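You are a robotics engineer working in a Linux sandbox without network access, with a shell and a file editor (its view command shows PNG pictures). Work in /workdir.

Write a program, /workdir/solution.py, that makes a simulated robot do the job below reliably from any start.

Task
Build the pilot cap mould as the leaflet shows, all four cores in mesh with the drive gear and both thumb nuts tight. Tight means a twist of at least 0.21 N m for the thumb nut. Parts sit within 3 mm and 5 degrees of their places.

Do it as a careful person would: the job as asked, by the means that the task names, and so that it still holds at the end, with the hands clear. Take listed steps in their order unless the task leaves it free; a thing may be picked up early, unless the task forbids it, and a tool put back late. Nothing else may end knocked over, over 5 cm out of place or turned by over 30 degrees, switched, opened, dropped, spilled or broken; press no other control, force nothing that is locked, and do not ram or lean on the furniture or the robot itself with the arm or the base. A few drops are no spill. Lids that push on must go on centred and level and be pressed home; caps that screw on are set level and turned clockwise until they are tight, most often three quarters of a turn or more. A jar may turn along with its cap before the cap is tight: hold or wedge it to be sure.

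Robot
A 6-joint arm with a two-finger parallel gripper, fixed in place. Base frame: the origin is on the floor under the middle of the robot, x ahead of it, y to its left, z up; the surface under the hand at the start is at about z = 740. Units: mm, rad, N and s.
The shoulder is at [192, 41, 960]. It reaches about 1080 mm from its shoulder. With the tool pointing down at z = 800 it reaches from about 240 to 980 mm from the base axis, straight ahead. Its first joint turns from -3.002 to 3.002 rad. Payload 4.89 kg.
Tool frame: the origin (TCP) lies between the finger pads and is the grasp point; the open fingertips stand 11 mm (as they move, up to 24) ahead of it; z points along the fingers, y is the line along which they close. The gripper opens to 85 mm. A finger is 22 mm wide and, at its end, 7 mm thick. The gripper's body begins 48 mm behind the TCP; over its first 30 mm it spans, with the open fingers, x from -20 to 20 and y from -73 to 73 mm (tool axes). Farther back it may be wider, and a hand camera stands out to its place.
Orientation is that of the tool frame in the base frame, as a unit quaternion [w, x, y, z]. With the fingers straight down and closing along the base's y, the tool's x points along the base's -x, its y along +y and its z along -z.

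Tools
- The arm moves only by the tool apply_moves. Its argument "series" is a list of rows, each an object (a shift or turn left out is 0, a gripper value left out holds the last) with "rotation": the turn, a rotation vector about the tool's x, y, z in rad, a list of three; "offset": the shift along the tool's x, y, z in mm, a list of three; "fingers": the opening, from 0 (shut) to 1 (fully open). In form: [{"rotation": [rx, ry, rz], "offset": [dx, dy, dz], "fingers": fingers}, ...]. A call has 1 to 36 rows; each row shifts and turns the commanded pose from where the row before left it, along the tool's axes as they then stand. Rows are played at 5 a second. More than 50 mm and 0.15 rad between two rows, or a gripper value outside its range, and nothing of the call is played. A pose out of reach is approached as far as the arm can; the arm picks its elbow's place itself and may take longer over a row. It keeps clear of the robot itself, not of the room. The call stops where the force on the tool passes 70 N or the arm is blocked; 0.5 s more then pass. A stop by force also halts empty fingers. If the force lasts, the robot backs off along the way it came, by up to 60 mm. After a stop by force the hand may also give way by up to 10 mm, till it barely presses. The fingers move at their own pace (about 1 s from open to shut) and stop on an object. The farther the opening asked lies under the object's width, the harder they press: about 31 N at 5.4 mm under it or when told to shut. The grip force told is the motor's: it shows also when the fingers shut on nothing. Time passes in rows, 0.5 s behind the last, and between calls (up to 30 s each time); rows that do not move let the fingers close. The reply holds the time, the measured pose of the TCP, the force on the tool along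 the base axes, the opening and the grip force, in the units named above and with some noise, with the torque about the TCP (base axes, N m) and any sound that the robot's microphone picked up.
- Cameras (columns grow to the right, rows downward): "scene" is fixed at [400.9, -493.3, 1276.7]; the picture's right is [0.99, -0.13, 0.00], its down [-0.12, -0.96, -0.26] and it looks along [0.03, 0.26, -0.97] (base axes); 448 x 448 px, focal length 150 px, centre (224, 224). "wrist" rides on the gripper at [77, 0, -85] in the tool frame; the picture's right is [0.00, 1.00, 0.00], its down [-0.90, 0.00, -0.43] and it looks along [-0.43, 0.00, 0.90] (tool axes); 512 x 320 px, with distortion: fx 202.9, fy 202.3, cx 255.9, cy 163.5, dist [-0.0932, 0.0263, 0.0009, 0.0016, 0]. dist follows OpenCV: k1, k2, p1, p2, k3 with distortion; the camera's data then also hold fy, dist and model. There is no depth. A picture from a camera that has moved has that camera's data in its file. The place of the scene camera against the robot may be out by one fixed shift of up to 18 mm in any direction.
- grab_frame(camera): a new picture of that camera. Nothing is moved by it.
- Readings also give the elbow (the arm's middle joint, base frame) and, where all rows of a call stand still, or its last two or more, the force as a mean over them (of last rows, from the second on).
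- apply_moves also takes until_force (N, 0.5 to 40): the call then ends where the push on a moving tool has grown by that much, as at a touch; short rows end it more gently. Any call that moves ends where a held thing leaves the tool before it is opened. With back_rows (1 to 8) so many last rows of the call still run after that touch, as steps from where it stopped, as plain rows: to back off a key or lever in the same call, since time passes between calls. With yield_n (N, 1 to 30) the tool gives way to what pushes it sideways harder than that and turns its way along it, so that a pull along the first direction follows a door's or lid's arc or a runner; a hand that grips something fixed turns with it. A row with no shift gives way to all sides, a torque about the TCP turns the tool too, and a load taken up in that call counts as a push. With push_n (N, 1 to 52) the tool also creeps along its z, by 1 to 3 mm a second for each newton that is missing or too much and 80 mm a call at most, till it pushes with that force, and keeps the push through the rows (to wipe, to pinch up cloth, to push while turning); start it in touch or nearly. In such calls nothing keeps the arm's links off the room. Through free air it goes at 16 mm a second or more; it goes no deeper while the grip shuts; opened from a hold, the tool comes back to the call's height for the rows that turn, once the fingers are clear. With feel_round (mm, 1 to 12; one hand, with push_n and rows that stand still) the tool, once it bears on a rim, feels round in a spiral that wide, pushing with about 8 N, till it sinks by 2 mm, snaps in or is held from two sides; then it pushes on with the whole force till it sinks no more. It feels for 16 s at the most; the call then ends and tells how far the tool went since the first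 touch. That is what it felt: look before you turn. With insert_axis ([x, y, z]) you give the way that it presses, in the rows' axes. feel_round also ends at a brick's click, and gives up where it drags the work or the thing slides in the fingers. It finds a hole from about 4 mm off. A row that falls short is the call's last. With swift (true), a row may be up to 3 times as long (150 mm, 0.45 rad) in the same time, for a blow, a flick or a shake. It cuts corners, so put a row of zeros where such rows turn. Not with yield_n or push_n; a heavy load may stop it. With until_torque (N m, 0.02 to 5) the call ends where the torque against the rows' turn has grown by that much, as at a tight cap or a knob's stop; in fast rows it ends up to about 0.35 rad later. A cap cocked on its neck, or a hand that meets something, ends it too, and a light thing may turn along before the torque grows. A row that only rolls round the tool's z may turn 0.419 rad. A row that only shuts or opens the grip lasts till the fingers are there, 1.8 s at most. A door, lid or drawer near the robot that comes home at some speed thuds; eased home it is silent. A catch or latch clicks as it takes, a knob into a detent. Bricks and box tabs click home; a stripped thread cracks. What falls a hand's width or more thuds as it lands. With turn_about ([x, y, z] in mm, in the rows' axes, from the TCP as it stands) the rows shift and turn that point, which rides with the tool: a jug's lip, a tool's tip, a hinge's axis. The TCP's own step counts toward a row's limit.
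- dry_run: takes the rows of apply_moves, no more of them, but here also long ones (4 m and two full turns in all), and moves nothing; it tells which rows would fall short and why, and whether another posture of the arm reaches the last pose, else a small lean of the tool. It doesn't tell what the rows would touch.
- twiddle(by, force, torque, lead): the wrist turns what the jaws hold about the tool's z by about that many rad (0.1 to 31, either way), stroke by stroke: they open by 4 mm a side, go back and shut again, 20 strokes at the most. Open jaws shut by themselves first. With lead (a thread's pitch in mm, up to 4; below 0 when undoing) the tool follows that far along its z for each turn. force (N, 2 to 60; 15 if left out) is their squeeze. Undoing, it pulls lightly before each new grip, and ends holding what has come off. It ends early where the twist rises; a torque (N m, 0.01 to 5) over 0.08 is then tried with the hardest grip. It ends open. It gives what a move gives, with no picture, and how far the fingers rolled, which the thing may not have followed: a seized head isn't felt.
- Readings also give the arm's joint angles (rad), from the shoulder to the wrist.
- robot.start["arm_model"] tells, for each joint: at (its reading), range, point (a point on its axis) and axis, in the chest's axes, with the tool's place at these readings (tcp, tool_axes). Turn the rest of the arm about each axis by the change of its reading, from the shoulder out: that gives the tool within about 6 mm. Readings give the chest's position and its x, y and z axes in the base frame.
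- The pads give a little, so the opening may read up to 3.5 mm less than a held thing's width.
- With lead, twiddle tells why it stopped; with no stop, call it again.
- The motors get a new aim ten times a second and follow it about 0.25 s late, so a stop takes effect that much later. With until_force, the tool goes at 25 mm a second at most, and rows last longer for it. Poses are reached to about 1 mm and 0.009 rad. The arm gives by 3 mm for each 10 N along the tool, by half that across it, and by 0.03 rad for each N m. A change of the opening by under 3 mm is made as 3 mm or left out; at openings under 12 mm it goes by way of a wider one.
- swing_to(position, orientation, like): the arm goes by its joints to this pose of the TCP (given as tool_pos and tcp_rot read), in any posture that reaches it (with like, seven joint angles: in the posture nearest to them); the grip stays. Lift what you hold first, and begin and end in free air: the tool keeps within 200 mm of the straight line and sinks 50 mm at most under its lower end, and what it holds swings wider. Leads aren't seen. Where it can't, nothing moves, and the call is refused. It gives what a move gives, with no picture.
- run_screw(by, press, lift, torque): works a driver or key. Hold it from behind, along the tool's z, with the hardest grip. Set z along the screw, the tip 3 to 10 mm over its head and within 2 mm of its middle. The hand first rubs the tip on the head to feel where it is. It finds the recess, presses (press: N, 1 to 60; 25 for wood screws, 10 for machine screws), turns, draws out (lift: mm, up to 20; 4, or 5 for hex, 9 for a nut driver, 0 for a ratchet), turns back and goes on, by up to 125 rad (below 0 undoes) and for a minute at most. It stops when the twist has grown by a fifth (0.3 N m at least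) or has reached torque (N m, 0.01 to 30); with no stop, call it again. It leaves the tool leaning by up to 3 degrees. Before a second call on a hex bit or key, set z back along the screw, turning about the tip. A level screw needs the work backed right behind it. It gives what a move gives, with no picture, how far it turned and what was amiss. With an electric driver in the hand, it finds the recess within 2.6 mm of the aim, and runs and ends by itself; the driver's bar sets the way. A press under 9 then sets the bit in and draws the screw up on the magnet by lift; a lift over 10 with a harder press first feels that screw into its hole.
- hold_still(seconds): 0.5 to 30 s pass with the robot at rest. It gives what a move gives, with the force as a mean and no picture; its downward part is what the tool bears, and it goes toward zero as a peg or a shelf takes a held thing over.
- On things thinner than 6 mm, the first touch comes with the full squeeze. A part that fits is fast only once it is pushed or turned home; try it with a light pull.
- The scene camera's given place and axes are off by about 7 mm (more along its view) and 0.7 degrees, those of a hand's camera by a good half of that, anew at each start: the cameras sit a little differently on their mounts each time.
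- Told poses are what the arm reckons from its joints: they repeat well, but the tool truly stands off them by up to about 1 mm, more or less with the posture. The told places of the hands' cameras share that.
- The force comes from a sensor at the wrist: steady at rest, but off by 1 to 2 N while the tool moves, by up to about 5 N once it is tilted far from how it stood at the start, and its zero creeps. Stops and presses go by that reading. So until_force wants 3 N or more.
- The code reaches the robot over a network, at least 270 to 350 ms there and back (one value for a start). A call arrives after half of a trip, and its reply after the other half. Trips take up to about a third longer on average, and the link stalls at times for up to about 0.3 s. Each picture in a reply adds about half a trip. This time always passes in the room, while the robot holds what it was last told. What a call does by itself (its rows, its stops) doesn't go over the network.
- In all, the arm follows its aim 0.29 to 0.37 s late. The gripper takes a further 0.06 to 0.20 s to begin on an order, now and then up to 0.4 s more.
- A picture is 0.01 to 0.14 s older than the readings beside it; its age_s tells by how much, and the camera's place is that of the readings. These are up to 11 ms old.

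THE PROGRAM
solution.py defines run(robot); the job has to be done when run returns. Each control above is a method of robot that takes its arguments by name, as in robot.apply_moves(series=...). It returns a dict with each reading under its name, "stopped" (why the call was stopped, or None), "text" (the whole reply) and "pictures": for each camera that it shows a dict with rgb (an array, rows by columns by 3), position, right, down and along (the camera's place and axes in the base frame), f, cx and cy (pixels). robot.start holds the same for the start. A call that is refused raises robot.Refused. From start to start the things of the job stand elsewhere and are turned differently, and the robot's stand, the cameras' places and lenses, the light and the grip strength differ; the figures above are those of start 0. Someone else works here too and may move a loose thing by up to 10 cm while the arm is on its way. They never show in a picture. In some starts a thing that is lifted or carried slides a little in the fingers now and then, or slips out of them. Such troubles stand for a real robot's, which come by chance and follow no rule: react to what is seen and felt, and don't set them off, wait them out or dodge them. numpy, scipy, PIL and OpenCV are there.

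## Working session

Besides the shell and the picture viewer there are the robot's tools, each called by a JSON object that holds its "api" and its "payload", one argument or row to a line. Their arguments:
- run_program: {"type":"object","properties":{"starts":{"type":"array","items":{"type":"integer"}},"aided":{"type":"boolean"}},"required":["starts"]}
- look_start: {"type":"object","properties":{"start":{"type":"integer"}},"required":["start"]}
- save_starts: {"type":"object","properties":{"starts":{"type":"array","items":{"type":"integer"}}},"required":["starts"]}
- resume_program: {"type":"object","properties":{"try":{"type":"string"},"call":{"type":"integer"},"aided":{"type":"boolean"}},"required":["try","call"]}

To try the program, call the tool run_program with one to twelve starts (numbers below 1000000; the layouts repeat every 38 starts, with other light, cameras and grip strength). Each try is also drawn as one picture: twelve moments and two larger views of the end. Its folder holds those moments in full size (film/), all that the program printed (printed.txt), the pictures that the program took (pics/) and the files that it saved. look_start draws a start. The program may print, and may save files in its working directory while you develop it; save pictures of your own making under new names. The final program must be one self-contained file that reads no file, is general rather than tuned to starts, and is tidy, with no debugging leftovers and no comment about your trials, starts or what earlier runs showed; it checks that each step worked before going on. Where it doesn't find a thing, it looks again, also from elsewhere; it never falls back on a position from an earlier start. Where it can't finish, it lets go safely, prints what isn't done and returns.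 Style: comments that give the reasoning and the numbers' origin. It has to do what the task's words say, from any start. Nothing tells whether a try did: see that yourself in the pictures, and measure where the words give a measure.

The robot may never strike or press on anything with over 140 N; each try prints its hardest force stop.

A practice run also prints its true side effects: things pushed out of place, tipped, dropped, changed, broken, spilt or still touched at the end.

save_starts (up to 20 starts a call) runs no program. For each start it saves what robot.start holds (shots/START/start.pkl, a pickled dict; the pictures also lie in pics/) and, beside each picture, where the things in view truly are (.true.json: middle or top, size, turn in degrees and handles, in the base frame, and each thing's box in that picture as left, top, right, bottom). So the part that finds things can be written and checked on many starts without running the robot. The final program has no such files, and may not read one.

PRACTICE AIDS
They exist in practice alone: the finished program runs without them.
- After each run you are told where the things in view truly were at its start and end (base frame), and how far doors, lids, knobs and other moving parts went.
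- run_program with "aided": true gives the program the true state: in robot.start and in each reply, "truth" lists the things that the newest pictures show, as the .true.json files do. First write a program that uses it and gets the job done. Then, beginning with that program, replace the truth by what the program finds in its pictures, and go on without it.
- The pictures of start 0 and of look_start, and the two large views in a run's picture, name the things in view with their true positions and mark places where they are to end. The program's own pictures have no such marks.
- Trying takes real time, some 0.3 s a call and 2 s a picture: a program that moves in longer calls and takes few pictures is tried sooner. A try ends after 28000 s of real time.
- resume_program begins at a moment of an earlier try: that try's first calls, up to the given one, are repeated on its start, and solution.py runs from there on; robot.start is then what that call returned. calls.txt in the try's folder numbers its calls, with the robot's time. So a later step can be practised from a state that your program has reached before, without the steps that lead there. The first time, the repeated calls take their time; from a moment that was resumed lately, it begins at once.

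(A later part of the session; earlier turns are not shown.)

```bash
cd /workdir; cat src/f_job.py
```

```text
# ---------------------------------------------------------------- the job

# The leaflet's steps: the part, its places on the mould, the height of its seated foot over the
# table, and how far above that it first meets its hole, pin or stud (heights found by touch).
STEPS = [('bush', CORE_SEATS, 9, 19), ('gear', [(0, 0)], 37, 24), ('core', CORE_SEATS, 13, 24),
         ('pillar', PILLAR_SEATS, 8, 20), ('spacer', STUDS, 28, 56), ('plate', [(0, 0)], 66, 42),
         ('nut', STUDS, 75, 9)]
# Views that cover the table: distance from the first axis, height, and directions in degrees.  The
# outer ones pass beside and over the leaflet, which stands about 270 mm tall at the table's back.
SURVEY = [(380, 1000, (-65, -40, -15, 10, 35)), (610, 1000, (28, 10, -8, -26, -44, -62)),
          (800, 1000, (-58, -46)), (770, 1110, (-46, -30, -14, 2, 16))]
ALL_ROUND = np.arange(36) * np.pi / 18
PITCH = 1.25                    # of the M8 studs
TIGHT = 0.3                     # N m: the 0.21 asked for, and room for the wrist sensor's error


class Stuck(Exception):
    """The job can't go on."""


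class Job:
    def __init__(self, robot):
        self.robot, self.arm = robot, Arm(robot)
        self.camera_error, self.green, self.scene = np.zeros(6), None, None
        self.width = 0.0        # of the held part, between the pads
        self.done = []

    # ------------------------------------------------------------ looking

    def picture(self):
        picture = self.robot.grab_frame(camera='wrist')['pictures']['wrist']
        view = View(picture, *self.arm.pose, self.arm.opening)
        record(view, self.arm.held)  #DEV
        return view if self.green is None else view.develop(self.camera_error, self.green)

    def sweep(self, shift):
        """Pictures of the whole table.  A shift gives them from other places."""
        views = []
        for radius, height, directions in SURVEY:
            for direction in np.radians(directions) + shift / 400:
                place = at_height(SHOULDER + (radius - abs(shift)) * heading(direction), height)
                self.arm.move((place, attitude(direction)), opening=85)
                views.append(self.picture())
        return views

    def get_bearings(self):
        """Finds the mould, calibrates the camera on it, and finds all else."""
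        for shift in (0, 45, -45):
            views = self.sweep(shift)
            seen = [mould for mould in map(spot_mould, views) if mould is not None]
            if len(seen) >= 2:
                break
        else:
            raise Stuck('the mould was not found')
        self.green = table_colour(views)
        mould = min(seen, key=lambda a: sum(apart(a.foot, b.foot) for b in seen))
        self.camera_error, mould, _ = calibrate([view.develop(np.zeros(6), self.green) for view in views], mould)
        log('rough', self.camera_error.round(1), mould.foot.round(1))  #DEV
        self.scene = Scene(mould)
        self.scene.outline([view.develop(self.camera_error, self.green) for view in views])
        close = []
        for turn, height in ((0, 90), (1.3, 15), (2.6, 15), (0.6, 15), (-0.6, 15), (-1.3, 15), (-2.6, 15)):
            pose = (at_height(mould.foot, TRAVEL + height), attitude(polar(mould.foot)[1] + turn))
            if clearance([pose], 85, self.scene.things) > 10 and self.travel(pose):
                close.append(self.picture())
        self.camera_error, mould, holes = calibrate(views + close, mould)
        log('fine', self.camera_error.round(1), mould.foot.round(1), np.degrees(rotvec(mould.axes)).round(2), holes)  #DEV
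        if holes < 20:
            raise Stuck("too few of the mould's holes were seen to calibrate the camera")
        self.scene = Scene(mould)
        self.take_stock([view.develop(self.camera_error, self.green) for view in views])

    def take_stock(self, views):
        self.scene.outline(views)
        self.scene.find_parts(views, self.scene.table)
        log('stock', *['\n   %s %s t%.0f %s' % (t.kind, t.middle.round(), np.degrees(t.tilt), off(t)) for t in self.scene.things])  #DEV

    def survey(self, shift=0):
        radius, height, directions = SURVEY[0]
        first = np.radians(directions[0])
        self.travel((at_height(SHOULDER + radius * heading(first), height), attitude(first)), 85)
        self.take_stock(self.sweep(shift))

    def look_at(self, point, radius=130, count=2):
        """Brings the scene round a point up to date."""
        views = []
        for pose in viewpoints(point, self.arm.aim, self.scene.things, count):
            if self.travel(pose, 85):
                views.append(self.picture())
        if not views or not self.scene.update(views, point, radius):
            self.survey()

    def inspect(self, part):
        """Looks at a part from near by.  Returns it as it now is, or None if it has gone."""
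        log('inspect', part.kind, part.middle.round())  #DEV
        self.look_at(part.middle, 130, 2 if part.tilt < 0.01 and part.kind not in ('core', 'plate') else 3)
        return next((t for t in self.scene.loose(part.kind) if t is part), None)

    # ------------------------------------------------------------ moving

    def travel(self, goal, opening=None):
        arm = self.arm
        way = route(arm.aim, goal, max(opening or 0, arm.opening), self.scene.things, arm.held)
        log('   no route' if way is None else '   route %d' % len(way))  #DEV
        return way is not None and arm.play(way, opening)

    def rise(self):
        """Back to travelling height from wherever the hand is."""
        way = way_up(self.arm.aim, self.arm.opening, self.arm.held, straight=70)
        if way is None:
            self.arm.shift(40 * UP - 30 * heading(polar(self.arm.aim[0])[1]), step=15)
        else:
            self.arm.move(*way, step=25)

    def lower(self, depth, force):
        """Goes down slowly till the hand or its load meets something; tells whether it did."""
        return not self.arm.shift(-depth * UP, step=2.5, still=0, until_force=force)

    def let_go(self):
        self.arm.held = None
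        self.arm.fingers(self.width + 10)

    # ------------------------------------------------------------ taking and putting down

    def pick(self, part, grasp):
        """Takes a part and lifts it to travelling height; tells whether that worked."""
        arm, (low, high) = self.arm, grasp.way
        log('pick', part.kind, 'cost', round(grasp.cost), 'w', grasp.width, grasp.opening, 'swing', np.degrees(np.arccos(np.clip(-grasp.pose[1][:, 2] @ part.axis, -1, 1))).round(), off(part))  #DEV
        if not self.travel(high, grasp.opening):
            return False
        arm.move(low, step=20, until_force=15)
        # A last look, since the part may have been moved while the arm was on its way.
        sight = self.scene.sight([self.picture()], part, 15)
        seen = sight.slide(part, 2.0)
        log('   last look', (seen.foot - part.foot).round(1), round(sight.support(seen), 2), round(sight.area(part)), off(seen))  #DEV
        if sight.area(part) > 150 and (sight.support(seen) < PRESENT or apart(seen.foot, part.foot) > 3.5):
            arm.move(high, step=25)
            return False
        nudge = 0.6 * (seen.foot - part.foot) * (sight.area(part) > 150)
        if arm.move(shifted(grasp.pose, nudge), step=5, until_force=12):
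            arm.fingers(0)
        if not grasp.width - 4 < arm.opening < grasp.width + 2:     # the pads give by up to 3.5 mm
            log('   missed')  #DEV
            arm.fingers(max(grasp.opening, arm.opening + 8) if arm.opening < grasp.opening - 3 else grasp.opening)
            arm.move(low, high, step=20)
            return False
        held = in_hand(part.moved(nudge), arm.pose)
        if part.kind != 'plate':                        # the pads centre a part and set it square
            held = held.moved(turn=rotvec(turn_onto(held.axis, unit(held.axis * (1, 0, 1)))))
        arm.held, self.width = held.moved((0, -held.middle[1], 0)), grasp.width
        self.scene.things.remove(part)
        arm.move(low, step=10, still=0)
        arm.move(high, step=25)
        return True

    def put_down(self):
        """Sets the held part on a free spot: upright if the hand can, else so that it can be stood up next."""
        arm, scene = self.arm, self.scene
        part = arm.load
        for tilt in (0.0, *LYING.get(part.kind, ())):
            turned = part.tilted(tilt)
            for spot in scene.free_spots(part.reach, (part.middle + scene.mould.foot) / 2)[:40:4]:
                # A lying part is laid with its top toward the robot: the hand then leans outward to take it.
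                facing = polar(spot)[1] + np.pi - np.arctan2(part.axis[1], part.axis[0])
                spins = facing + np.arange(-3, 4) * 0.2 if 0 < tilt < 3 else ALL_ROUND
                plan = plan_release(arm.held, self.width, turned.moved(spot - turned.middle).resting(), scene.things, spins)
                if plan is not None and self.travel(plan[1][1]):
                    log('put down', part.kind, spot, tilt)  #DEV
                    self.picture()  #DEV
                    arm.move(plan[1][0], shifted(plan[0], 22 * UP), step=20)
                    self.lower(30, 4)
                    scene.things.append(arm.load.tilted(tilt).resting())
                    self.let_go()
                    arm.move(shifted(arm.aim, 45 * UP), step=12, still=0)
                    self.rise()
                    return
        raise Stuck(f'no place was found to put a {part.kind} down')

    def plan(self, part, *without):
        return plan_grasp(part, self.arm.aim, self.scene.others(part, *without))

    def move_aside(self, part):
        part = self.inspect(part)
        grasp = None if part is None else self.plan(part)
        if grasp is not None and self.pick(part, grasp):
            was = part.middle
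            self.put_down()
            self.look_again(was, part.reach + 40)

    def look_again(self, point, radius):
        """Looks where a part has been taken from; the plate may have hidden things there."""
        if radius > 100:
            self.scene.things = [t for t in self.scene.things if t.kind != 'rest' or t.distance(point) > radius]
        self.look_at(point, max(radius, 130), 3)

    def make_room(self, part):
        """Takes away a neighbour that keeps the hand from a part."""
        near = sorted((t for t in self.scene.loose() if t is not part and t.distance(part.middle) < 130),
                      key=lambda t: t.distance(part.middle))
        movable = [t for t in near if self.plan(t) is not None]
        log('make room', part.kind, [t.kind for t in near], [t.kind for t in movable])  #DEV
        if movable:
            self.move_aside(next((t for t in movable if self.plan(part, t) is not None), movable[0]))

    def search(self, kind):
        """Looks for a part that isn't known: all over, from other places, and under the plate."""
        log('search', kind)  #DEV
        for shift in (0, 45, None, -45):
            if shift is not None:
                self.survey(shift)
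            elif self.scene.loose('plate'):
                self.move_aside(self.scene.loose('plate')[0])
            if self.scene.loose(kind):
                return
        raise Stuck(f'no loose {kind} was found')

    def fetch(self, kind):
        """One try to get a part of that kind into the hand, held so that it can be built in."""
        if not self.scene.loose(kind):
            self.search(kind)

        def effort(thing):
            grasp = self.plan(thing)
            return (1e4 if grasp is None else grasp.cost) + thing.distance(self.scene.mould.foot) / 30

        part = self.inspect(min(self.scene.loose(kind), key=effort))
        if part is None:
            return False
        grasp = self.plan(part)
        if grasp is None:
            self.make_room(part)
            return False
        if not self.pick(part, grasp):
            return False
        # Only a part taken from straight above, standing on a flat top, lies true enough in the fingers.
        if kind == 'plate' or (part.tilt < 0.01 and grasp.pose[1][2, 2] < -0.999):
            return True
        self.put_down()
        return False

    # ------------------------------------------------------------ building in

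    def measure_plate(self):
        """Finds how the plate hangs: its round knob leaves that open."""
        view, plate = self.picture(), self.arm.load
        sight = Sight([view], plate.middle, plate.reach + 20, self.scene.things, self.scene.table, 30000)
        fitted = sight.float(sight.float(plate, 2.5, 0.04), 1.0, 0.012)
        log('   plate in hand', (fitted.middle - plate.middle).round(1), np.degrees(rotvec(fitted.axes @ plate.axes.T)).round(2), round(sight.support(fitted), 2), off(fitted))  #DEV
        if sight.support(fitted) > 0.5:
            self.arm.held = in_hand(fitted, self.arm.pose)

    def bring_over(self, seat, entry):
        """Carries the held part to just above where it enters; tells whether the hand fits there."""
        arm = self.arm
        spins = (0, np.pi) if seat.kind == 'plate' else ALL_ROUND
        for measured in (False, True):
            plan = plan_release(arm.held, self.width, seat, self.scene.things, spins)
            if plan is None or not self.travel(shifted(plan[0], UP * max(plan[1][1][0][2] - plan[0][0][2], entry + 14))):
                return False
            if seat.kind != 'plate' or measured:
                break
            self.measure_plate()
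        self.picture()  #DEV
        arm.move(shifted(plan[0], UP * (entry + 14)), step=20)
        return True

    def insert(self, seat, entry):
        """Lowers the held part into its seat.  Returns how far above it the part seems to end."""
        arm = self.arm

        def height():
            return arm.load.foot[2] - seat.foot[2]

        felt = 0
        for _ in range(9):
            self.lower(height() + 4, 8)
            log('   lowered', seat.kind, round(height(), 1), (arm.load.foot - seat.foot)[:2].round(1))  #DEV
            if height() < 1.5:
                break
            if seat.kind == 'core' and 7 < height() < 15:
                # Its teeth stand on the drive gear's: lift it off and turn it by a quarter of a tooth.
                arm.shift(3 * UP)
                arm.move((arm.aim[0], rot(np.pi / 28 * UP) @ arm.aim[1]))
            elif felt < 2:
                felt += 1
                down = (-UP @ arm.pose[1]).tolist()
                arm.take(self.robot.apply_moves(series=[{}] * 5, push_n=12, feel_round=2 + 2 * felt, insert_axis=down))
                log('   felt', round(height(), 1), (arm.load.foot - seat.foot)[:2].round(1))  #DEV
                if height() < 1.5:
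                    break
            else:
                break
        return height()

    def screw_on(self, seat):
        """Runs the held nut down its stud; tells whether it ended tight on the plate."""
        arm = self.arm
        self.lower(arm.load.foot[2] - seat.foot[2], 5)
        log('   nut touches', (arm.load.foot - seat.foot).round(1))  #DEV
        arm.held, turned = None, 0.0
        while turned < 60:                              # 7 mm of thread take 35 rad
            reply = arm.take(self.robot.twiddle(by=16, force=20, torque=TIGHT, lead=PITCH))
            turned += reply.get('fingers rolled', 16)
            log('   twiddle', turned, reply['text'].split('\n')[-3:])  #DEV
            if reply['stopped']:
                return turned > 25 and 'twist' in reply['stopped']
        return False

    def build_in(self, seat, entry):
        """One try to fill a seat."""
        if not self.fetch(seat.kind):
            return False
        if not self.bring_over(seat, entry):
            self.put_down()
            return False
        if seat.kind == 'nut':
            seated = self.screw_on(seat)
            self.rise()
        else:
            seated = self.insert(seat, entry) < 1.5
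            if seated:
                self.let_go()
            self.rise()
            if not seated:
                self.put_down()
                return False
        sight = self.scene.sight([self.picture()], seat, 15)
        log('seated', seat.kind, seated, 'support', round(sight.support(seat), 2), round(sight.area(seat)), off(seat))  #DEV
        return seated

    def recover(self):
        """Finds the part that has slipped out of the fingers."""
        lost, self.arm.held = self.arm.load, None
        log('DROPPED', lost.kind, lost.middle.round(), self.arm.reply['text'])  #DEV
        self.rise()
        known = len(self.scene.loose(lost.kind))
        self.robot.hold_still(seconds=2)
        self.look_at(at_height(lost.middle, TABLE + 20), 200, 3)
        if len(self.scene.loose(lost.kind)) <= known:
            self.survey()

    def build(self):
        self.get_bearings()
        mould = self.scene.mould
        for kind, places, height, entry in STEPS:
            for x, y in places:
                seat = Thing(kind, mould.point((x, y, height)), mould.axes, fixed=True)
                was = self.scene.loose('plate')[:1] if kind == 'plate' else []
                for _ in range(14):
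                    try:
                        if self.build_in(seat, entry):
                            break
                    except Dropped:
                        self.recover()
                else:
                    raise Stuck(f'a {kind} could not be built in')
                self.scene.things.append(seat)
                self.done.append(kind)
                for plate in was:
                    self.look_again(plate.middle, plate.reach + 40)

    def leave(self):
        """Lets go of what is held, as low as can be, and lifts the hand clear."""
        if self.arm.held is not None:
            try:
                self.put_down()
            except (Stuck, Dropped):
                self.arm.held = None
                self.lower(250, 5)
                self.let_go()
        self.rise()
        self.arm.shift(60 * UP - 40 * heading(polar(self.arm.aim[0])[1]))


def run(robot):
    job = Job(robot)
    try:
        job.build()
        print('The mould is built and both thumb nuts are tight.')
    except (Stuck, robot.Refused) as trouble:
        left = [f'{count - job.done.count(kind)} {kind}' for kind, count in PARTS.items() if job.done.count(kind) < count]
        print(f'Stopped: {trouble}. Not built in: {", ".join(left)}.')
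    job.leave()
```

```bash
cd /workdir; cat src/e_arm.py
```

```text
# ---------------------------------------------------------------- the arm
# A pose is a pair: the TCP's place and the tool's axes (as columns).

# The links, from robot.start["arm_model"]: the first axis stands at x = 60, the shoulder at z = 960.
SHOULDER = np.array([60.0, 0.0, 960.0])
UPPER_ARM, FOREARM, WRIST_ASIDE, WRIST_LINK, HAND_LENGTH = 425.0, 392.0, 133.5, 100.0, 242.0
CAMERA = np.array([77.0, 0.0, -85.0])       # in tool axes, as the task gives it
TRAVEL = TABLE + 128                        # 20 mm over the tallest parts, the pillars
FINGERS_DOWN = np.diag([-1.0, 1.0, -1.0])


def attitude(yaw, lean=(0.0, 0.0)):
    """Tool axes: fingers down and turned by yaw, then swung so that they point toward lean (x, y)."""
    return rot((lean[1], -lean[0], 0)) @ rot(yaw * UP) @ FINGERS_DOWN


def yaw_and_lean(axes):
    flat = np.hypot(*axes[:2, 2])
    lean = axes[:2, 2] * (np.arctan2(flat, -axes[2, 2]) / flat if flat > 1e-9 else 1)
    upright = rot((-lean[1], lean[0], 0)) @ axes @ FINGERS_DOWN
    return np.arctan2(upright[1, 0], upright[0, 0]), lean


def polar(point):
    """Distance and direction from the arm's first axis."""
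    return apart(point, SHOULDER), np.arctan2(point[1], point[0] - SHOULDER[0])


def arm_heading(pose):
    """The first joint's angle."""
    radius, direction = polar(pose[0] - HAND_LENGTH * pose[1][:, 2])
    return direction - np.arcsin(WRIST_ASIDE / max(radius, WRIST_ASIDE))


def arm_joints(pose):
    """Middles of the wrist's three joints and the elbow, or None if the pose isn't well in reach."""
    (x, _, z), wrist = pose[1].T, pose[0] - HAND_LENGTH * pose[1][:, 2]
    ahead, left = heading(arm_heading(pose)), heading(arm_heading(pose) + np.pi / 2)
    link = np.array([-z[2] * left[1], z[2] * left[0], z[0] * left[1] - z[1] * left[0]])
    if polar(wrist)[0] < 220 or norm(link) < 0.45:
        return None
    link = unit(link)
    middle = wrist - WRIST_LINK * link
    out, up = (middle - SHOULDER) @ ahead, middle[2] - SHOULDER[2]
    cosine = (out ** 2 + up ** 2 - UPPER_ARM ** 2 - FOREARM ** 2) / (2 * UPPER_ARM * FOREARM)
    # The elbow stays bent by 0.22 to 2.6 rad, and the last joint within 2.95 rad of its middle.
    if not np.cos(2.6) < cosine < np.cos(0.22) or -link @ x < np.cos(2.95):
        return None
    rise = np.arctan2(up, out) + np.arctan2(FOREARM * np.sqrt(1 - cosine ** 2), UPPER_ARM + FOREARM * cosine)
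    return wrist, middle, middle - WRIST_ASIDE * left, SHOULDER + UPPER_ARM * (np.cos(rise) * ahead + np.sin(rise) * UP)


def between(start, goal, step=45.0):
    """Poses from one to another, a row apart.  The wrist never rolls through its end stop."""
    rolls = [arm_heading(pose) + wrap(yaw_and_lean(pose[1])[0] - arm_heading(pose)) for pose in (start, goal)]
    leans = [yaw_and_lean(pose[1])[1] for pose in (start, goal)]
    (r0, a0), (r1, a1) = polar(start[0]), polar(goal[0])
    length = norm(np.array([r1 - r0, (a1 - a0) * max(r0, r1), goal[0][2] - start[0][2]]))
    turn = abs(rolls[1] - rolls[0]) + norm(leans[1] - leans[0])
    count = int(max(1, np.ceil(length / step), np.ceil(turn / 0.14)))
    poses = []
    for t in np.arange(1, count + 1) / count:           # on an arc round the robot, which keeps clear of it
        place = SHOULDER + (r0 + t * (r1 - r0)) * heading(a0 + t * (a1 - a0))
        poses.append((at_height(place, start[0][2] + t * (goal[0][2] - start[0][2])),
                      attitude(rolls[0] + t * (rolls[1] - rolls[0]), leans[0] + t * (leans[1] - leans[0]))))
    return poses


def through(start, *goals, step=45.0):
    return [pose for a, b in zip((start, *goals), goals) for pose in between(a, b, step)]


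def shifted(pose, shift):
    return pose[0] + shift, pose[1]


def carried(held, pose):
    """A thing given in tool axes, in the base frame."""
    return replace(held, foot=pose[0] + pose[1] @ held.foot, axes=pose[1] @ held.axes)


def in_hand(thing, pose):
    return replace(thing, foot=(thing.foot - pose[0]) @ pose[1], axes=pose[1].T @ thing.axes)


def pose_for(held, thing):
    """The pose at which the held thing is where that thing is."""
    axes = thing.axes @ held.axes.T
    return thing.foot - axes @ held.foot, axes


class Dropped(Exception):
    """The part has left the fingers."""


class Arm:
    """Plays poses as rows.  Rows count from the commanded pose, so that is followed as `aim`."""

    def __init__(self, robot):
        self.robot, self.held = robot, None
        self.take(robot.start)

    def take(self, reply):
        self.reply, self.opening = reply, float(reply['opening'])
        w, x, y, z = reply['tcp_rot']
        self.aim = self.pose = (np.array(reply['tool_pos'], float), Rotation.from_quat((x, y, z, w)).as_matrix())
        log('   at', reply['t'], reply['tool_pos'], np.degrees(yaw_and_lean(self.pose[1])[0]).round(1), 'F', reply.get('mean force') or reply['force'], 'Tz', reply['ft_torque'][2], 'w', self.opening, reply['grasp_force'], reply.get('stopped') or '')  #DEV
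        return reply

    def play(self, poses, opening=None, still=1, **options):
        """Tells whether the last pose was reached without a stop."""
        poses = list(poses) or [self.aim]
        poses += poses[-1:] * still
        for first in range(0, len(poses), 36):
            rows, last = [], self.aim
            for pose in poses[first:first + 36]:
                rows.append({'offset': ((pose[0] - last[0]) @ last[1]).tolist(),
                             'rotation': rotvec(last[1].T @ pose[1]).tolist()})
                last = pose
            if opening is not None:
                rows[0]['fingers'] = float(np.clip(opening / 85, 0, 1))
            reply = self.take(self.robot.apply_moves(series=rows, **options))
            if self.held is not None and self.opening < 6:
                raise Dropped
            if reply['stopped'] or norm(self.pose[0] - last[0]) > 6:
                return False
            if 'push_n' not in options:
                # The arm follows to within a millimetre.  Leaning on the reading keeps small errors from adding up.
                self.aim = (last[0] + 0.7 * (self.pose[0] - last[0]),
                            last[1] @ rot(0.7 * rotvec(last[1].T @ self.pose[1])))
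        return True

    def move(self, *goals, step=45.0, **options):
        return self.play(through(self.aim, *goals, step=step), **options)

    def shift(self, offset, **options):
        return self.move(shifted(self.aim, offset), **options)

    def fingers(self, opening):
        self.play([], opening=opening, still=2)

    @property
    def load(self):
        """The held thing in the base frame."""
        return carried(self.held, self.pose)


# ---------------------------------------------------------------- keeping clear

def skin(solids, spacing):
    """Points on the surfaces of solids."""
    points = []
    for solid in solids:
        low, high = solid.bounds()
        ticks = [np.linspace(a, b, int(np.ceil((b - a) / spacing)) + 1) for a, b in zip(low, high)]
        if isinstance(solid, Block):
            lattice = np.stack(np.meshgrid(*ticks), -1).reshape(-1, 3)
            points += list(lattice[solid.distance(lattice) > -0.01])
        elif solid.high > solid.low:
            points += [(solid.x, solid.y, z) + solid.radius * heading(a) for z in ticks[2] for a in np.arange(12) * np.pi / 6]
    return np.array(points)


@lru_cache(None)
def part_skin(kind):
    return skin(SHAPES[kind], 14)


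@lru_cache(None)
def hand_balls(opening):
    """The hand as balls in tool axes: points on the fingers, large balls for the body and the camera."""
    blocks = gripper_blocks(opening)
    points = np.vstack([skin(blocks[1:5], 7.5), skin(blocks[:1] + blocks[5:], 15)])
    bulk = [(0, 0, z, 44) for z in (-105, -135, -165, -195)] + [(74, 0, -97, 28), (45, 0, -110, 28)]
    return np.vstack([np.c_[points, np.zeros(len(points))], bulk])


def gaps(poses, opening, things, held=None):
    """The least distance of arm, hand and load from the table (first) and from each solid near by.

    None if a pose is out of reach.
    """
    local, balls = hand_balls(round(opening)), []
    if held is not None:
        points = held.point(part_skin(held.kind))
        local = np.vstack([local, np.c_[points, np.zeros(len(points))]])
    for pose in poses:
        joints = arm_joints(pose)
        if joints is None:
            return None
        a, b, c, elbow = joints
        links = np.array([a, b, (b + c) / 2, c, 0.75 * c + 0.25 * elbow, (c + elbow) / 2])
        balls += [np.c_[pose[0] + local[:, :3] @ pose[1].T, local[:, 3]], np.c_[links, np.full(len(links), 66)]]
    balls = np.vstack(balls)
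    found = [(balls[:, 2] - balls[:, 3]).min() - TABLE]
    for thing in things:
        near = balls[((balls[:, :3] - thing.middle) ** 2).sum(1) < (balls[:, 3] + thing.reach + 30) ** 2]
        if len(near):
            points = (near[:, :3] - thing.foot) @ thing.axes
            found += [(s.distance(points) - near[:, 3]).min() for s in SHAPES[thing.kind] if s.low != s.high]
    return np.array(found)


def clearance(poses, opening, things, held=None):
    found = gaps(poses, opening, things, held)
    return -np.inf if found is None else found.min()


def crowding(found, wanted=7.0):
    """A cost for gaps smaller than wanted; the table's height is known well, so it may be near."""
    if found is None or found[0] < 1.5 or found.min() < 0.3:
        return np.inf
    return float(np.sum(np.maximum(wanted - found[1:], 0) ** 2))


def lowest(pose, opening, held=None):
    """How far the hand or its load hangs under the TCP."""
    balls = hand_balls(round(opening))
    drop = (balls[:, 3] - balls[:, :3] @ pose[1][2]).max()
    return drop if held is None else max(drop, pose[0][2] - carried(held, pose).span()[0])


def way_up(pose, opening, held=None, straight=45.0):
    """Two poses that lead from a low pose to travelling height: straight up, then inward if need be."""
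    top = max(TRAVEL + lowest(pose, opening, held), pose[0][2])
    low = shifted(pose, UP * min(straight, top - pose[0][2]))
    for inward in (0, 25, 50, 90):
        high = (at_height(pose[0], top) - inward * heading(polar(pose[0])[1]), pose[1])
        if all(arm_joints(p) is not None for p in (pose, low, high)):
            return low, high
    return None


def route(start, goal, opening, things, held=None):
    """Poses between two at travelling height; it swerves toward the robot where it has to."""
    best, most = None, -np.inf
    for inward, rise in ((0, 0), (0, 25), (60, 0), (130, 25), (220, 50), (300, 60)):
        vias = [(p - min(inward, max(polar(p)[0] - 450, 0)) * heading(polar(p)[1]) + rise * UP, axes)
                for p, axes in (start, goal)] if inward or rise else []
        poses = through(start, *vias, goal)
        room = min(clearance(poses[:-1] or poses, opening, things, held), 15) - inward / 100 - rise / 100
        if room > most:
            best, most = poses, room
        if room >= 15 - inward / 100 - rise / 100:
            break
    return best if most > 0 else None


def viewpoints(target, start, things, count):
    """Poses from which the camera sees a point from near by, each from another side."""
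    outward, options = heading(polar(target)[1]), []
    for lean in (0.0, 0.3, 0.6):
        for yaw in polar(target)[1] + np.array([0, 0.7, -0.7, 1.4, -1.4, 2.2, -2.2, 2.7]):
            axes = attitude(yaw, lean * outward[:2])
            hang = lowest((target, axes), 85)
            # Rays through the free middle of the picture: the lens looks 0.44 rad toward the fingers.
            for pitch in (0.5, 0.25, 0.0):
                for side in (0.0, 0.35, -0.35):
                    ray = axes @ unit(np.array([-np.sin(pitch), side, np.cos(pitch)]))
                    for height in (0, 50):
                        eye_z = TRAVEL + height + hang + (axes @ CAMERA)[2]
                        distance = (eye_z - target[2]) / max(-ray[2], 0.1)
                        pose = (target - distance * ray - axes @ CAMERA, axes)
                        if ray[2] < -0.62 and arm_joints(pose) is not None:
                            options.append((distance + 60 * abs(side) + 40 * lean, pose, ray))
    chosen, rays = [], []
    while options and len(chosen) < count:
        def cost(option):
            turn = norm(rotvec((chosen[-1] if chosen else start)[1].T @ option[1][1]))
            alike = max([np.cos(2 * np.arccos(min(option[2] @ ray, 1))) for ray in rays], default=0)
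            return option[0] + 15 * turn + 400 * max(alike - 0.3, 0)

        options.sort(key=cost)
        while options:
            _, pose, ray = options.pop(0)
            line = target - np.arange(45, 200, 8)[:, None] * ray
            hidden = any(t.distance(line).min() < 4 for t in things if t.distance(target) > 0)
            if not hidden and clearance([pose], 85, things) > 15:
                chosen.append(pose)
                rays.append(ray)
                break
    return chosen


# Where each part can be held: a stretch of its axis, its width there, and how far down the
# fingertips go when they come along the axis.  At that depth they clear the mould.  A second
# grip serves only to get a part out of a corner or to turn it over.
GRIPS = {'bush': [(20, 28, 30, 21), (0, 20, 22, None)], 'gear': [(12, 26, 24, 14.5), (0, 12, 54, None)],
         'core': [(37, 76, 24.4, 54), (0, 24, 13, None)], 'pillar': [(40, 100, 16, 76)], 'spacer': [(0, 38, 24, 20)],
         'plate': [(9, 37, 22, 14)], 'nut': [(0, 16, 28, 3.5)]}
MOST_LEAN = 1.0                 # beyond this the wrist comes down on the table


@dataclass
class Grasp:
    pose: tuple
    width: float
    opening: float
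    way: tuple          # the poses of way_up
    cost: float


@lru_cache(None)
def holds(kind):
    """Ways to have the pads on a part: (cost, width, TCP, tool axes), in the part's axes.

    The fingers always close square to the axis.  They may be swung away from it, to reach far or
    to take a lying part so that it can be stood up.
    """
    part, found = Thing(kind, np.zeros(3)), []
    for low, high, width, depth in GRIPS[kind]:
        tip, line = tips_ahead(width), np.arange(low + 0.5, high)
        points = hand_balls(round(width + 1))[:, :3]
        if depth is not None:
            found += [(extra, width, UP * (tip + depth + extra), FINGERS_DOWN) for extra in (0, 8) if depth + extra < high - 6]
        swings = (0.2, 0.35, 0.5, 0.65, 0.8, 0.9, 1.0) * (depth is not None) + (1.3, 1.5, 1.75, 2.0, 2.25, 2.6)
        for swing in [side * s for s in swings for side in (1, -1)]:
            axes, options = FINGERS_DOWN @ rot((0, swing, 0)), []
            for height in np.arange(low - 4, high + 7, 1.5):        # a point of the axis on the pads' middle line,
                for past in (3.0, 6.0, 9.0, 12.0):                  # and how far the tips go past it
                    x, z = (line - height) * np.sin(swing), past + (line - height) * np.cos(swing)
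                    touch = np.sum((np.abs(x) < 10) & (z > 1) & (z < 36))
                    tcp = UP * height - (tip - past) * axes[:, 2]
                    hand = tcp + points @ axes.T
                    standing = abs(swing) > MOST_LEAN or hand[:, 2].min() > 2.5
                    if touch >= min(high - low - 2, 10) and standing and part.distance(hand).min() > 0.3:
                        middle = abs(height - (low + high) / 2)
                        options.append((2 * (18 - min(touch, 18)) + 0.3 * middle + abs(past - 9), height, past, tcp))
            picks = [min(options, key=key) for key in (lambda o: o[0], lambda o: o[0] + 4 * o[2], lambda o: o[0] - 1.5 * o[1],
                                                       lambda o: o[0] + 1.5 * o[1])] if options else []
            for cost, _, _, tcp in {option[1:3]: option for option in picks}.values():
                cost += 40 + 60 * abs(swing) + 300 * (abs(swing) > MOST_LEAN) + 100 * (depth is None)
                found.append((cost, width, tcp, axes))
    return found


def plan_grasp(part, start, others):
    """The best grasp that is in reach and clear of the other things, or None."""
    options, best, points = [], None, part.point(part_skin(part.kind))
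    for cover in others:
        rising = [cover.distance(points + rise * UP).min() for rise in (0, 8, 16, 24, 36, 50)]
        if not cover.fixed and min(rising) < min(rising[0], 0) - 2:
            return None                                 # it would lift that thing with it
    for spin in np.arange(36) * np.pi / 18:
        frame = turn_onto(UP, part.axis) @ rot(spin * UP)
        for cost, width, tcp, axes in holds(part.kind):
            axes = frame @ axes
            lean = np.arccos(np.clip(-axes[2, 2], -1, 1))
            if lean < MOST_LEAN:                        # upright pads and little turning are preferred
                cost += 30 * max(lean - 0.7, 0) + 40 * abs(axes[2, 1]) + 3 - np.trace(start[1].T @ axes)
                options.append((cost, width, (part.foot + frame @ tcp, axes)))
    near = [t for t in others if t.distance(part.middle) < 420]
    for cost, width, pose in sorted(options, key=lambda option: option[0]):
        if best is not None and cost >= best.cost:
            break
        if crowding(gaps([pose], width + 1, near)) == np.inf:
            continue
        way = way_up(pose, width, in_hand(part, pose))
        if way is None:
            continue
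        path = [pose] + through(pose, *way, step=22)
        for spare in (22, 13, 7):
            total = cost + (22 - spare) + crowding(gaps(path, width + spare, near))
            if total < (np.inf if best is None else best.cost) and clearance(path, width + spare, [part]) > 1:
                best = Grasp(pose, width, width + spare, way, total)
    return best


def plan_release(held, width, place, things, spins):
    """The turn about its axis at which the held part is best put in a place: (pose, way up) or None."""
    best, least = None, np.inf
    for spin in spins:
        pose = pose_for(held, place.moved(turn=spin * UP))
        way = way_up(pose, width, held, straight=70)
        if way is None or pose[1][2, 2] > -np.cos(MOST_LEAN + 0.05):
            continue
        found = gaps([pose] + through(pose, *way, step=22), width + 9, things)
        roll = abs(wrap(yaw_and_lean(pose[1])[0] - arm_heading(pose)))
        cost = crowding(None if found is None else found + 1.5, 9.0) + 2 * roll
        if cost < least:
            best, least = (pose, way), cost
    return best
```

```bash
cd /workdir; cat src/a_base.py src/b_models.py src/z_dev.py
```

```text
"""Builds the pilot cap mould: bushes, drive gear, cores, pillars, spacers, plate, thumb nuts.

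Everything on the table is modelled by a few cylinders and blocks.  The models are fitted to the
hand camera's pictures, and the same models tell which grasps and ways are clear.
Units are mm, rad, N and s, in the base frame unless said otherwise.
"""
from dataclasses import dataclass, field, replace
from functools import lru_cache

import cv2
import numpy as np
from scipy.optimize import least_squares, minimize
from scipy.spatial.transform import Rotation

TABLE = 740.0                   # height of the table top, as the task gives it
UP = np.array([0.0, 0.0, 1.0])


# ---------------------------------------------------------------- small geometry

def rot(vector):
    return cv2.Rodrigues(np.asarray(vector, float))[0]


def rotvec(matrix):
    return Rotation.from_matrix(matrix).as_rotvec()


def norm(v):
    return float(np.linalg.norm(v))


def unit(v):
    return v / norm(v)


def wrap(angle):
    return (angle + np.pi) % (2 * np.pi) - np.pi


def heading(angle):
    return np.array([np.cos(angle), np.sin(angle), 0.0])


def at_height(point, z):
    return np.array([point[0], point[1], z])


def apart(a, b):
    """Distance as seen from above."""
    return float(np.hypot(a[0] - b[0], a[1] - b[1]))


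def ramp(value, low, high):
    return np.clip((value - low) / (high - low), 0, 1)


def turn_onto(a, b):
    """The shortest rotation that takes unit vector a to unit vector b."""
    axis = np.cross(a, b)
    if norm(axis) < 1e-9:
        return np.eye(3) if a @ b > 0 else rot(np.pi * unit(np.cross(a, [0.6, 0.8, 0.01])))
    return rot(unit(axis) * np.arctan2(norm(axis), a @ b))


# ---------------------------------------------------------------- models of the things

# How well each material agrees with the five colour classes of a pixel:
#                  green warm  blue  dark  light
MATERIALS = {
    'table':      (1.0,  0.0,  0.0,  0.2,  0.0),
    'beyond':     (0.8,  0.3,  0.5,  1.0,  1.0),    # floor and furniture past the table's edge
    'bronze':     (0.1,  0.9,  0.0,  0.9,  0.15),    # a flank mirrors the table and looks dark olive
    'golden':     (0.0,  1.0,  0.0,  0.1,  0.15),    # a bronze or brass end face
    'wood':       (0.0,  1.0,  0.0,  0.5,  0.1),
    'shade':      (1.0,  0.0,  0.0,  0.9,  0.0),    # the table close to a large thing
    'black':      (0.2,  0.1,  0.1,  1.0,  0.5),
    'matt':       (0.1,  0.0,  0.1,  1.0,  0.9),    # a black end face catches the light
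    'teeth':      (0.3,  0.2,  0.1,  1.0,  0.6),
    'hole':       (0.1,  0.3,  0.1,  1.0,  0.2),
    'chrome':     (0.95, 0.95, 0.95, 0.9,  1.0),    # a flank mirrors whatever is round it
    'steel':      (0.4,  0.3,  0.3,  0.7,  1.0),    # the same flank when the part lies
    'bright':     (0.1,  0.0,  0.0,  0.2,  1.0),    # a chrome end face mirrors the ceiling
    'grey':       (0.0,  0.0,  0.0,  0.4,  1.0),
    'flank':      (0.8,  0.3,  0.3,  1.0,  1.0),    # the mould's sides
    'blue':       (0.0,  0.0,  1.0,  0.3,  0.0),
    'gap':        (1.0,  1.0,  0.2,  1.0,  1.0),    # what shows through a hole in the plate
    'paper':      (0.1,  1.0,  1.0,  0.8,  1.0),
}
MATERIAL = {name: i for i, name in enumerate(MATERIALS)}
AGREEMENT = np.array(list(MATERIALS.values()), np.float32)


@dataclass
class Rod:
    """A cylinder along a thing's z axis.  With low == high it is a mark on a face."""
    low: float
    high: float
    radius: float
    material: str
    x: float = 0.0
    y: float = 0.0

    def bounds(self):
        return (np.array([self.x - self.radius, self.y - self.radius, self.low]),
                np.array([self.x + self.radius, self.y + self.radius, self.high]))

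    def distance(self, points):
        side = np.hypot(points[..., 0] - self.x, points[..., 1] - self.y) - self.radius
        end = np.maximum(self.low - points[..., 2], points[..., 2] - self.high)
        return np.hypot(np.maximum(side, 0), np.maximum(end, 0)) + np.minimum(np.maximum(side, end), 0)

    def hit(self, eye, ray):
        """For each ray: how far inside the outline it passes, and at what depth it enters."""
        x, y, dx, dy = eye[0] - self.x, eye[1] - self.y, ray[0], ray[1]
        dz = np.where(np.abs(ray[2]) < 1e-4, np.float32(1e-4), ray[2])
        a, b = (self.low - eye[2]) / dz, (self.high - eye[2]) / dz
        first, last = np.minimum(a, b), np.maximum(a, b)
        flat = dx * dx + dy * dy + 1e-8
        nearest = -(x * dx + y * dy) / flat
        t = np.clip(nearest, first, last)
        off = np.sqrt((x + t * dx) ** 2 + (y + t * dy) ** 2) + 1e-4
        slant = (t - nearest) * flat / (off * dz)       # an end face is seen foreshortened
        half_chord = np.sqrt(np.maximum((self.radius ** 2 - off * off) / flat + (t - nearest) ** 2, 0))
        depth = np.clip(nearest - half_chord, first, last)
        return (self.radius - off) / np.sqrt(1 + slant * slant), depth


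@dataclass
class Block:
    """A box in a thing's axes.  With a ridge it narrows upward to that x, like a tent."""
    low: tuple
    high: tuple
    material: str
    ridge: float = None

    def bounds(self):
        return np.array(self.low, float), np.array(self.high, float)

    def __post_init__(self):
        low, high = self.bounds()
        self.normals, self.offsets = np.vstack([np.eye(3), -np.eye(3)]), np.r_[high, -low]
        if self.ridge is not None:
            for face, foot in ((0, at_height(high, low[2])), (3, low)):
                self.normals[face] = unit(self.normals[face] * (high - low)[2] + UP * abs(foot[0] - self.ridge))
                self.offsets[face] = self.normals[face] @ foot

    def distance(self, points):
        out = points @ self.normals.T - self.offsets
        return np.sqrt((np.maximum(out, 0) ** 2).sum(-1)) + np.minimum(out.max(-1), 0)

    def hit(self, eye, ray):
        normals = self.normals.astype(np.float32)
        along = normals @ ray
        along[np.abs(along) < 1e-5] = 1e-5
        t = (self.offsets.astype(np.float32)[:, None] - normals @ eye) / along
        enter, leave = np.where(along < 0, t, -1e6).max(0), np.where(along > 0, t, 1e6).min(0)
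        return (leave - enter) / 2.5, enter             # the chord grows about that fast at an edge


def slab(half_x, half_y, low, high, material, x=0.0, y=0.0):
    return Block((x - half_x, y - half_y, low), (x + half_x, y + half_y, high), material)


def marks(z, material, places):
    return [Rod(z + 0.1, z + 0.1, radius, material, x, y) for x, y, radius in places]


def face(z, radius, material, bore=None):
    """An end face, a hair outside its cylinder; the one at z = 0 looks down."""
    out = 0.1 if z else -0.1
    return [Rod(z + k * out, z + k * out, r, m) for k, r, m in ((1, radius, material), (2, bore, 'hole')) if r]


# Sizes are measured on close pictures of the parts.  A thing's origin is the middle of its foot.
# The cores stand 42.5 mm from the middle: module 2.5 and 20 + 14 teeth.
CORE_SEATS = [(30.05, 30.05), (30.05, -30.05), (-30.05, 30.05), (-30.05, -30.05)]
PILLAR_SEATS = [(48.0, 82.0), (-48.0, -82.0)]
STUDS = [(0.0, 82.0), (0.0, -82.0)]
MOULD_HOLES = [(x, y, 11.3) for x, y in CORE_SEATS] + [(x, y, 8.3) for x, y in PILLAR_SEATS]
PLATE_HOLES = ([(x, y, 14.0) for x, y in CORE_SEATS] + [(x, y, 8.6) for x, y in PILLAR_SEATS]
               + [(x, y, 4.8) for x, y in STUDS])
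HOLDER_HOLES = [(x, y, 8.0) for x in (-32.0, 32.0) for y in (-60.0, 0.0, 60.0)]
SHAPES = {
    'bush': [Rod(0, 20, 11, 'bronze'), Rod(20, 28, 15, 'bronze'), *face(28, 15, 'golden', bore=7),
             *face(0, 11, 'golden', bore=7)],
    'gear': [Rod(0, 12, 26, 'bronze'), *face(12, 22, 'golden'), Rod(12, 26, 12, 'bronze'),
             *face(26, 12, 'golden', bore=5), *face(0, 22, 'golden', bore=5)],
    'core': [Rod(0, 24, 6.5, 'chrome'), Rod(24, 36, 18, 'teeth'), Rod(36, 76, 12.2, 'chrome'),
             Rod(76, 80, 10, 'chrome'), *face(80, 10.5, 'bright')],
    'pillar': [Rod(0, 100, 8, 'chrome'), *face(100, 8, 'bright')],
    'spacer': [Rod(0, 38, 12, 'black'), *face(38, 12, 'matt', bore=4.5)],
    'nut': [Rod(0, 16, 14, 'bronze'), *face(16, 14, 'golden', bore=4)],
    'plate': [slab(64, 98, 0, 9, 'blue'), *marks(9, 'gap', PLATE_HOLES), Rod(9, 37, 11, 'chrome'),
              *face(37, 11, 'bright')],
    'mould': [slab(70, 130, 0, 6, 'flank'), slab(70, 105, 6, 27.9, 'flank'), slab(70, 105, 27.9, 28, 'grey'),
              *marks(28, 'hole', MOULD_HOLES), Rod(28, 37, 10, 'chrome'), Rod(37, 61, 5, 'chrome'),
              *[Rod(28, 84, 4, 'chrome', x, y) for x, y in STUDS]],
    'holder': [slab(60, 95, 0, 4, 'hole'), slab(60, 95, 4, 28, 'wood')],
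    'rest': [slab(9, 66, 0, 18, 'wood'), slab(70, 9, 0, 18, 'wood', y=-57), slab(70, 9, 0, 18, 'wood', y=57)],
    'leaflet': [Block((-97, -211, 0), (102, 211, 267), 'paper', ridge=50)],
}


@lru_cache(None)
def extent(kind):
    """Middle and radius of a ball round a kind of thing, in its own axes."""
    corners = np.array([solid.bounds() for solid in SHAPES[kind]])
    low, high = corners[:, 0].min(0), corners[:, 1].max(0)
    if all(isinstance(solid, Rod) for solid in SHAPES[kind]):
        return (low + high) / 2, float(np.hypot(high[0], (high - low)[2] / 2))
    return (low + high) / 2, norm(high - low) / 2


@dataclass(eq=False)
class Thing:
    kind: str
    foot: np.ndarray
    axes: np.ndarray = field(default_factory=lambda: np.eye(3))
    fixed: bool = False         # built in, or part of the furniture

    @property
    def axis(self):
        return self.axes[:, 2]

    @property
    def tilt(self):
        return float(np.arctan2(np.hypot(*self.axis[:2]), self.axis[2]))

    @property
    def middle(self):
        return self.point(extent(self.kind)[0])

    @property
    def reach(self):
        return extent(self.kind)[1]

    def point(self, local):
        return self.foot + np.asarray(local, float) @ self.axes.T

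    def moved(self, shift=(0, 0, 0), turn=(0, 0, 0)):
        """A copy, turned about its middle and shifted."""
        spin, middle = rot(turn), self.middle
        return replace(self, foot=middle + shift + spin @ (self.foot - middle), axes=spin @ self.axes)

    def tilted(self, tilt):
        """A copy with its axis that far from upright, toward the same side."""
        side = heading(np.arctan2(self.axis[1], self.axis[0]))
        return self.moved(turn=(tilt - self.tilt) * np.cross(UP, side))

    def distance(self, points):
        local = (points - self.foot) @ self.axes
        return np.min([s.distance(local) for s in SHAPES[self.kind] if s.low != s.high], axis=0)

    def spine(self, count=5):
        return self.foot + np.linspace(0.1, 0.9, count)[:, None] * self.axis * 2 * extent(self.kind)[0][2]

    def span(self):
        """Heights of the lowest and the highest point."""
        up, ends = self.axes[2], []
        for solid in SHAPES[self.kind]:
            low, high = solid.bounds()
            half = (high - low) / 2
            if isinstance(solid, Rod):
                size = solid.radius * np.hypot(up[0], up[1]) + half[2] * abs(up[2])
            else:
                size = half @ np.abs(up)
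            ends += [up @ (low + half) - size, up @ (low + half) + size]
        return self.foot[2] + min(ends), self.foot[2] + max(ends)

    def resting(self, z=TABLE):
        """A copy whose lowest point is at that height."""
        return replace(self, foot=self.foot + UP * (z - self.span()[0]))


# The gripper, in tool axes.  Its fingers swing on links 57.5 mm long, so the tips move forward as
# they shut: 11 mm ahead of the TCP when open, 24 mm when shut, as the task says.
def tips_ahead(opening):
    return 11 + np.sqrt(57.5 ** 2 - (37 - (85.4 - opening) / 2) ** 2) - 44.2


def gripper_blocks(opening):
    """Fingers and palm.  A finger thickens away from its tip, as measured on its pictures."""
    tip, inner = tips_ahead(opening), opening / 2
    blocks = [slab(20, 42, -80, -48, 'black')]
    for back, front, half_x, near, far in ((20, 0, 11, inner, inner + 9),
                                           (37, 20, 12, inner, inner + 15),
                                           (45, 37, 20, inner, inner + 26),
                                           (tip + 80, 45, 20, min(inner, 30), max(inner + 32, 62))):
        for side in (1, -1):
            blocks.append(slab(half_x, (far - near) / 2, tip - back, tip - front, 'black', y=side * (near + far) / 2))
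    return blocks


import pickle as _pickle, sys as _sys, time as _time, traceback as _tb
_LOG = open('log.txt', 'w') if __name__ != 'sol' else _sys.stdout
VERBOSE = [True]
_TRUTH, _META, _LAST = [], [], {}
_KIND = {'bronze bush': 'bush', 'geared core': 'core', 'drive gear': 'gear', 'guide pillar': 'pillar', 'black spacer': 'spacer', 'stripper plate': 'plate', 'thumb nut': 'nut', 'core holder': 'holder', 'plate rest': 'rest', 'leaflet': 'leaflet'}
np.set_printoptions(suppress=True, linewidth=200)
def log(*a):
    if VERBOSE[0]:
        print(*a, file=_LOG, flush=True)
def off(thing):
    for truth in _TRUTH[::-1][:25]:
        L = [t for t in truth if _KIND.get(t['name']) == thing.kind and norm(np.array(t['centre']) - thing.middle) < 25]
        if L:
            t = min(L, key=lambda t: norm(np.array(t['centre']) - thing.middle))
            return 'ERR %s t%d' % ((thing.middle - t['centre']).round(1), t['tilt'])
    return 'ERR none' if _TRUTH else ''
def record(view, held):
    _META.append(dict(tcp=view.tcp, axes=view.tool_axes, opening=view.opening, truth=_LAST.get('truth'), call=_LAST['call'],
                      held=None if held is None else (held.kind, held.foot, held.axes), error=_LAST['job'].camera_error, green=_LAST['job'].green,
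                      things=[] if _LAST['job'].scene is None else [(t.kind, t.foot, t.axes, t.fixed) for t in _LAST['job'].scene.things]))
    log('   pic', len(_META) - 1, 'call', _LAST['call'], '' if held is None else 'held ' + off(carried(held, (view.tcp, view.tool_axes))))
class _Proxy:
    def __init__(s, robot): s._r = robot; _LAST['call'] = 0
    def __getattr__(s, name):
        f = getattr(s._r, name)
        if name in ('start', 'Refused'): return f
        def call(**kw):
            r = f(**kw); _LAST['call'] += 1
            if r.get('truth'): _TRUTH.append(r['truth']); _LAST['truth'] = r['truth']
            known = ('t', 'tool_pos', 'tcp_rot', 'force', 'mean force', 'ft_torque', 'opening', 'grasp_force', 'joint angles', 'elbow', 'chest position', 'chest axes', "joints allow a turn about the tool's z of", 'fingers rolled', 'strokes', 'stopped')
            odd = [l for l in r['text'].split('\n') if l.split(':')[0] not in known and not l.startswith('stopped')]
            if odd and name != 'grab_frame': log('   NOTE', odd)
            return r
        return call
_run, _init = run, Job.__init__
def _init2(self, robot): _init(self, robot); _LAST['job'] = self
Job.__init__ = _init2
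def run(robot):
    t0 = _time.process_time()
    try: _run(_Proxy(robot))
    except Exception: log(_tb.format_exc()); print(_tb.format_exc()[-600:])
    finally:
        log('cpu', round(_time.process_time() - t0))
        _pickle.dump(dict(meta=_META, table=None if _LAST['job'].scene is None else np.packbits(_LAST['job'].scene.table)), open('meta.pkl', 'wb'))
```

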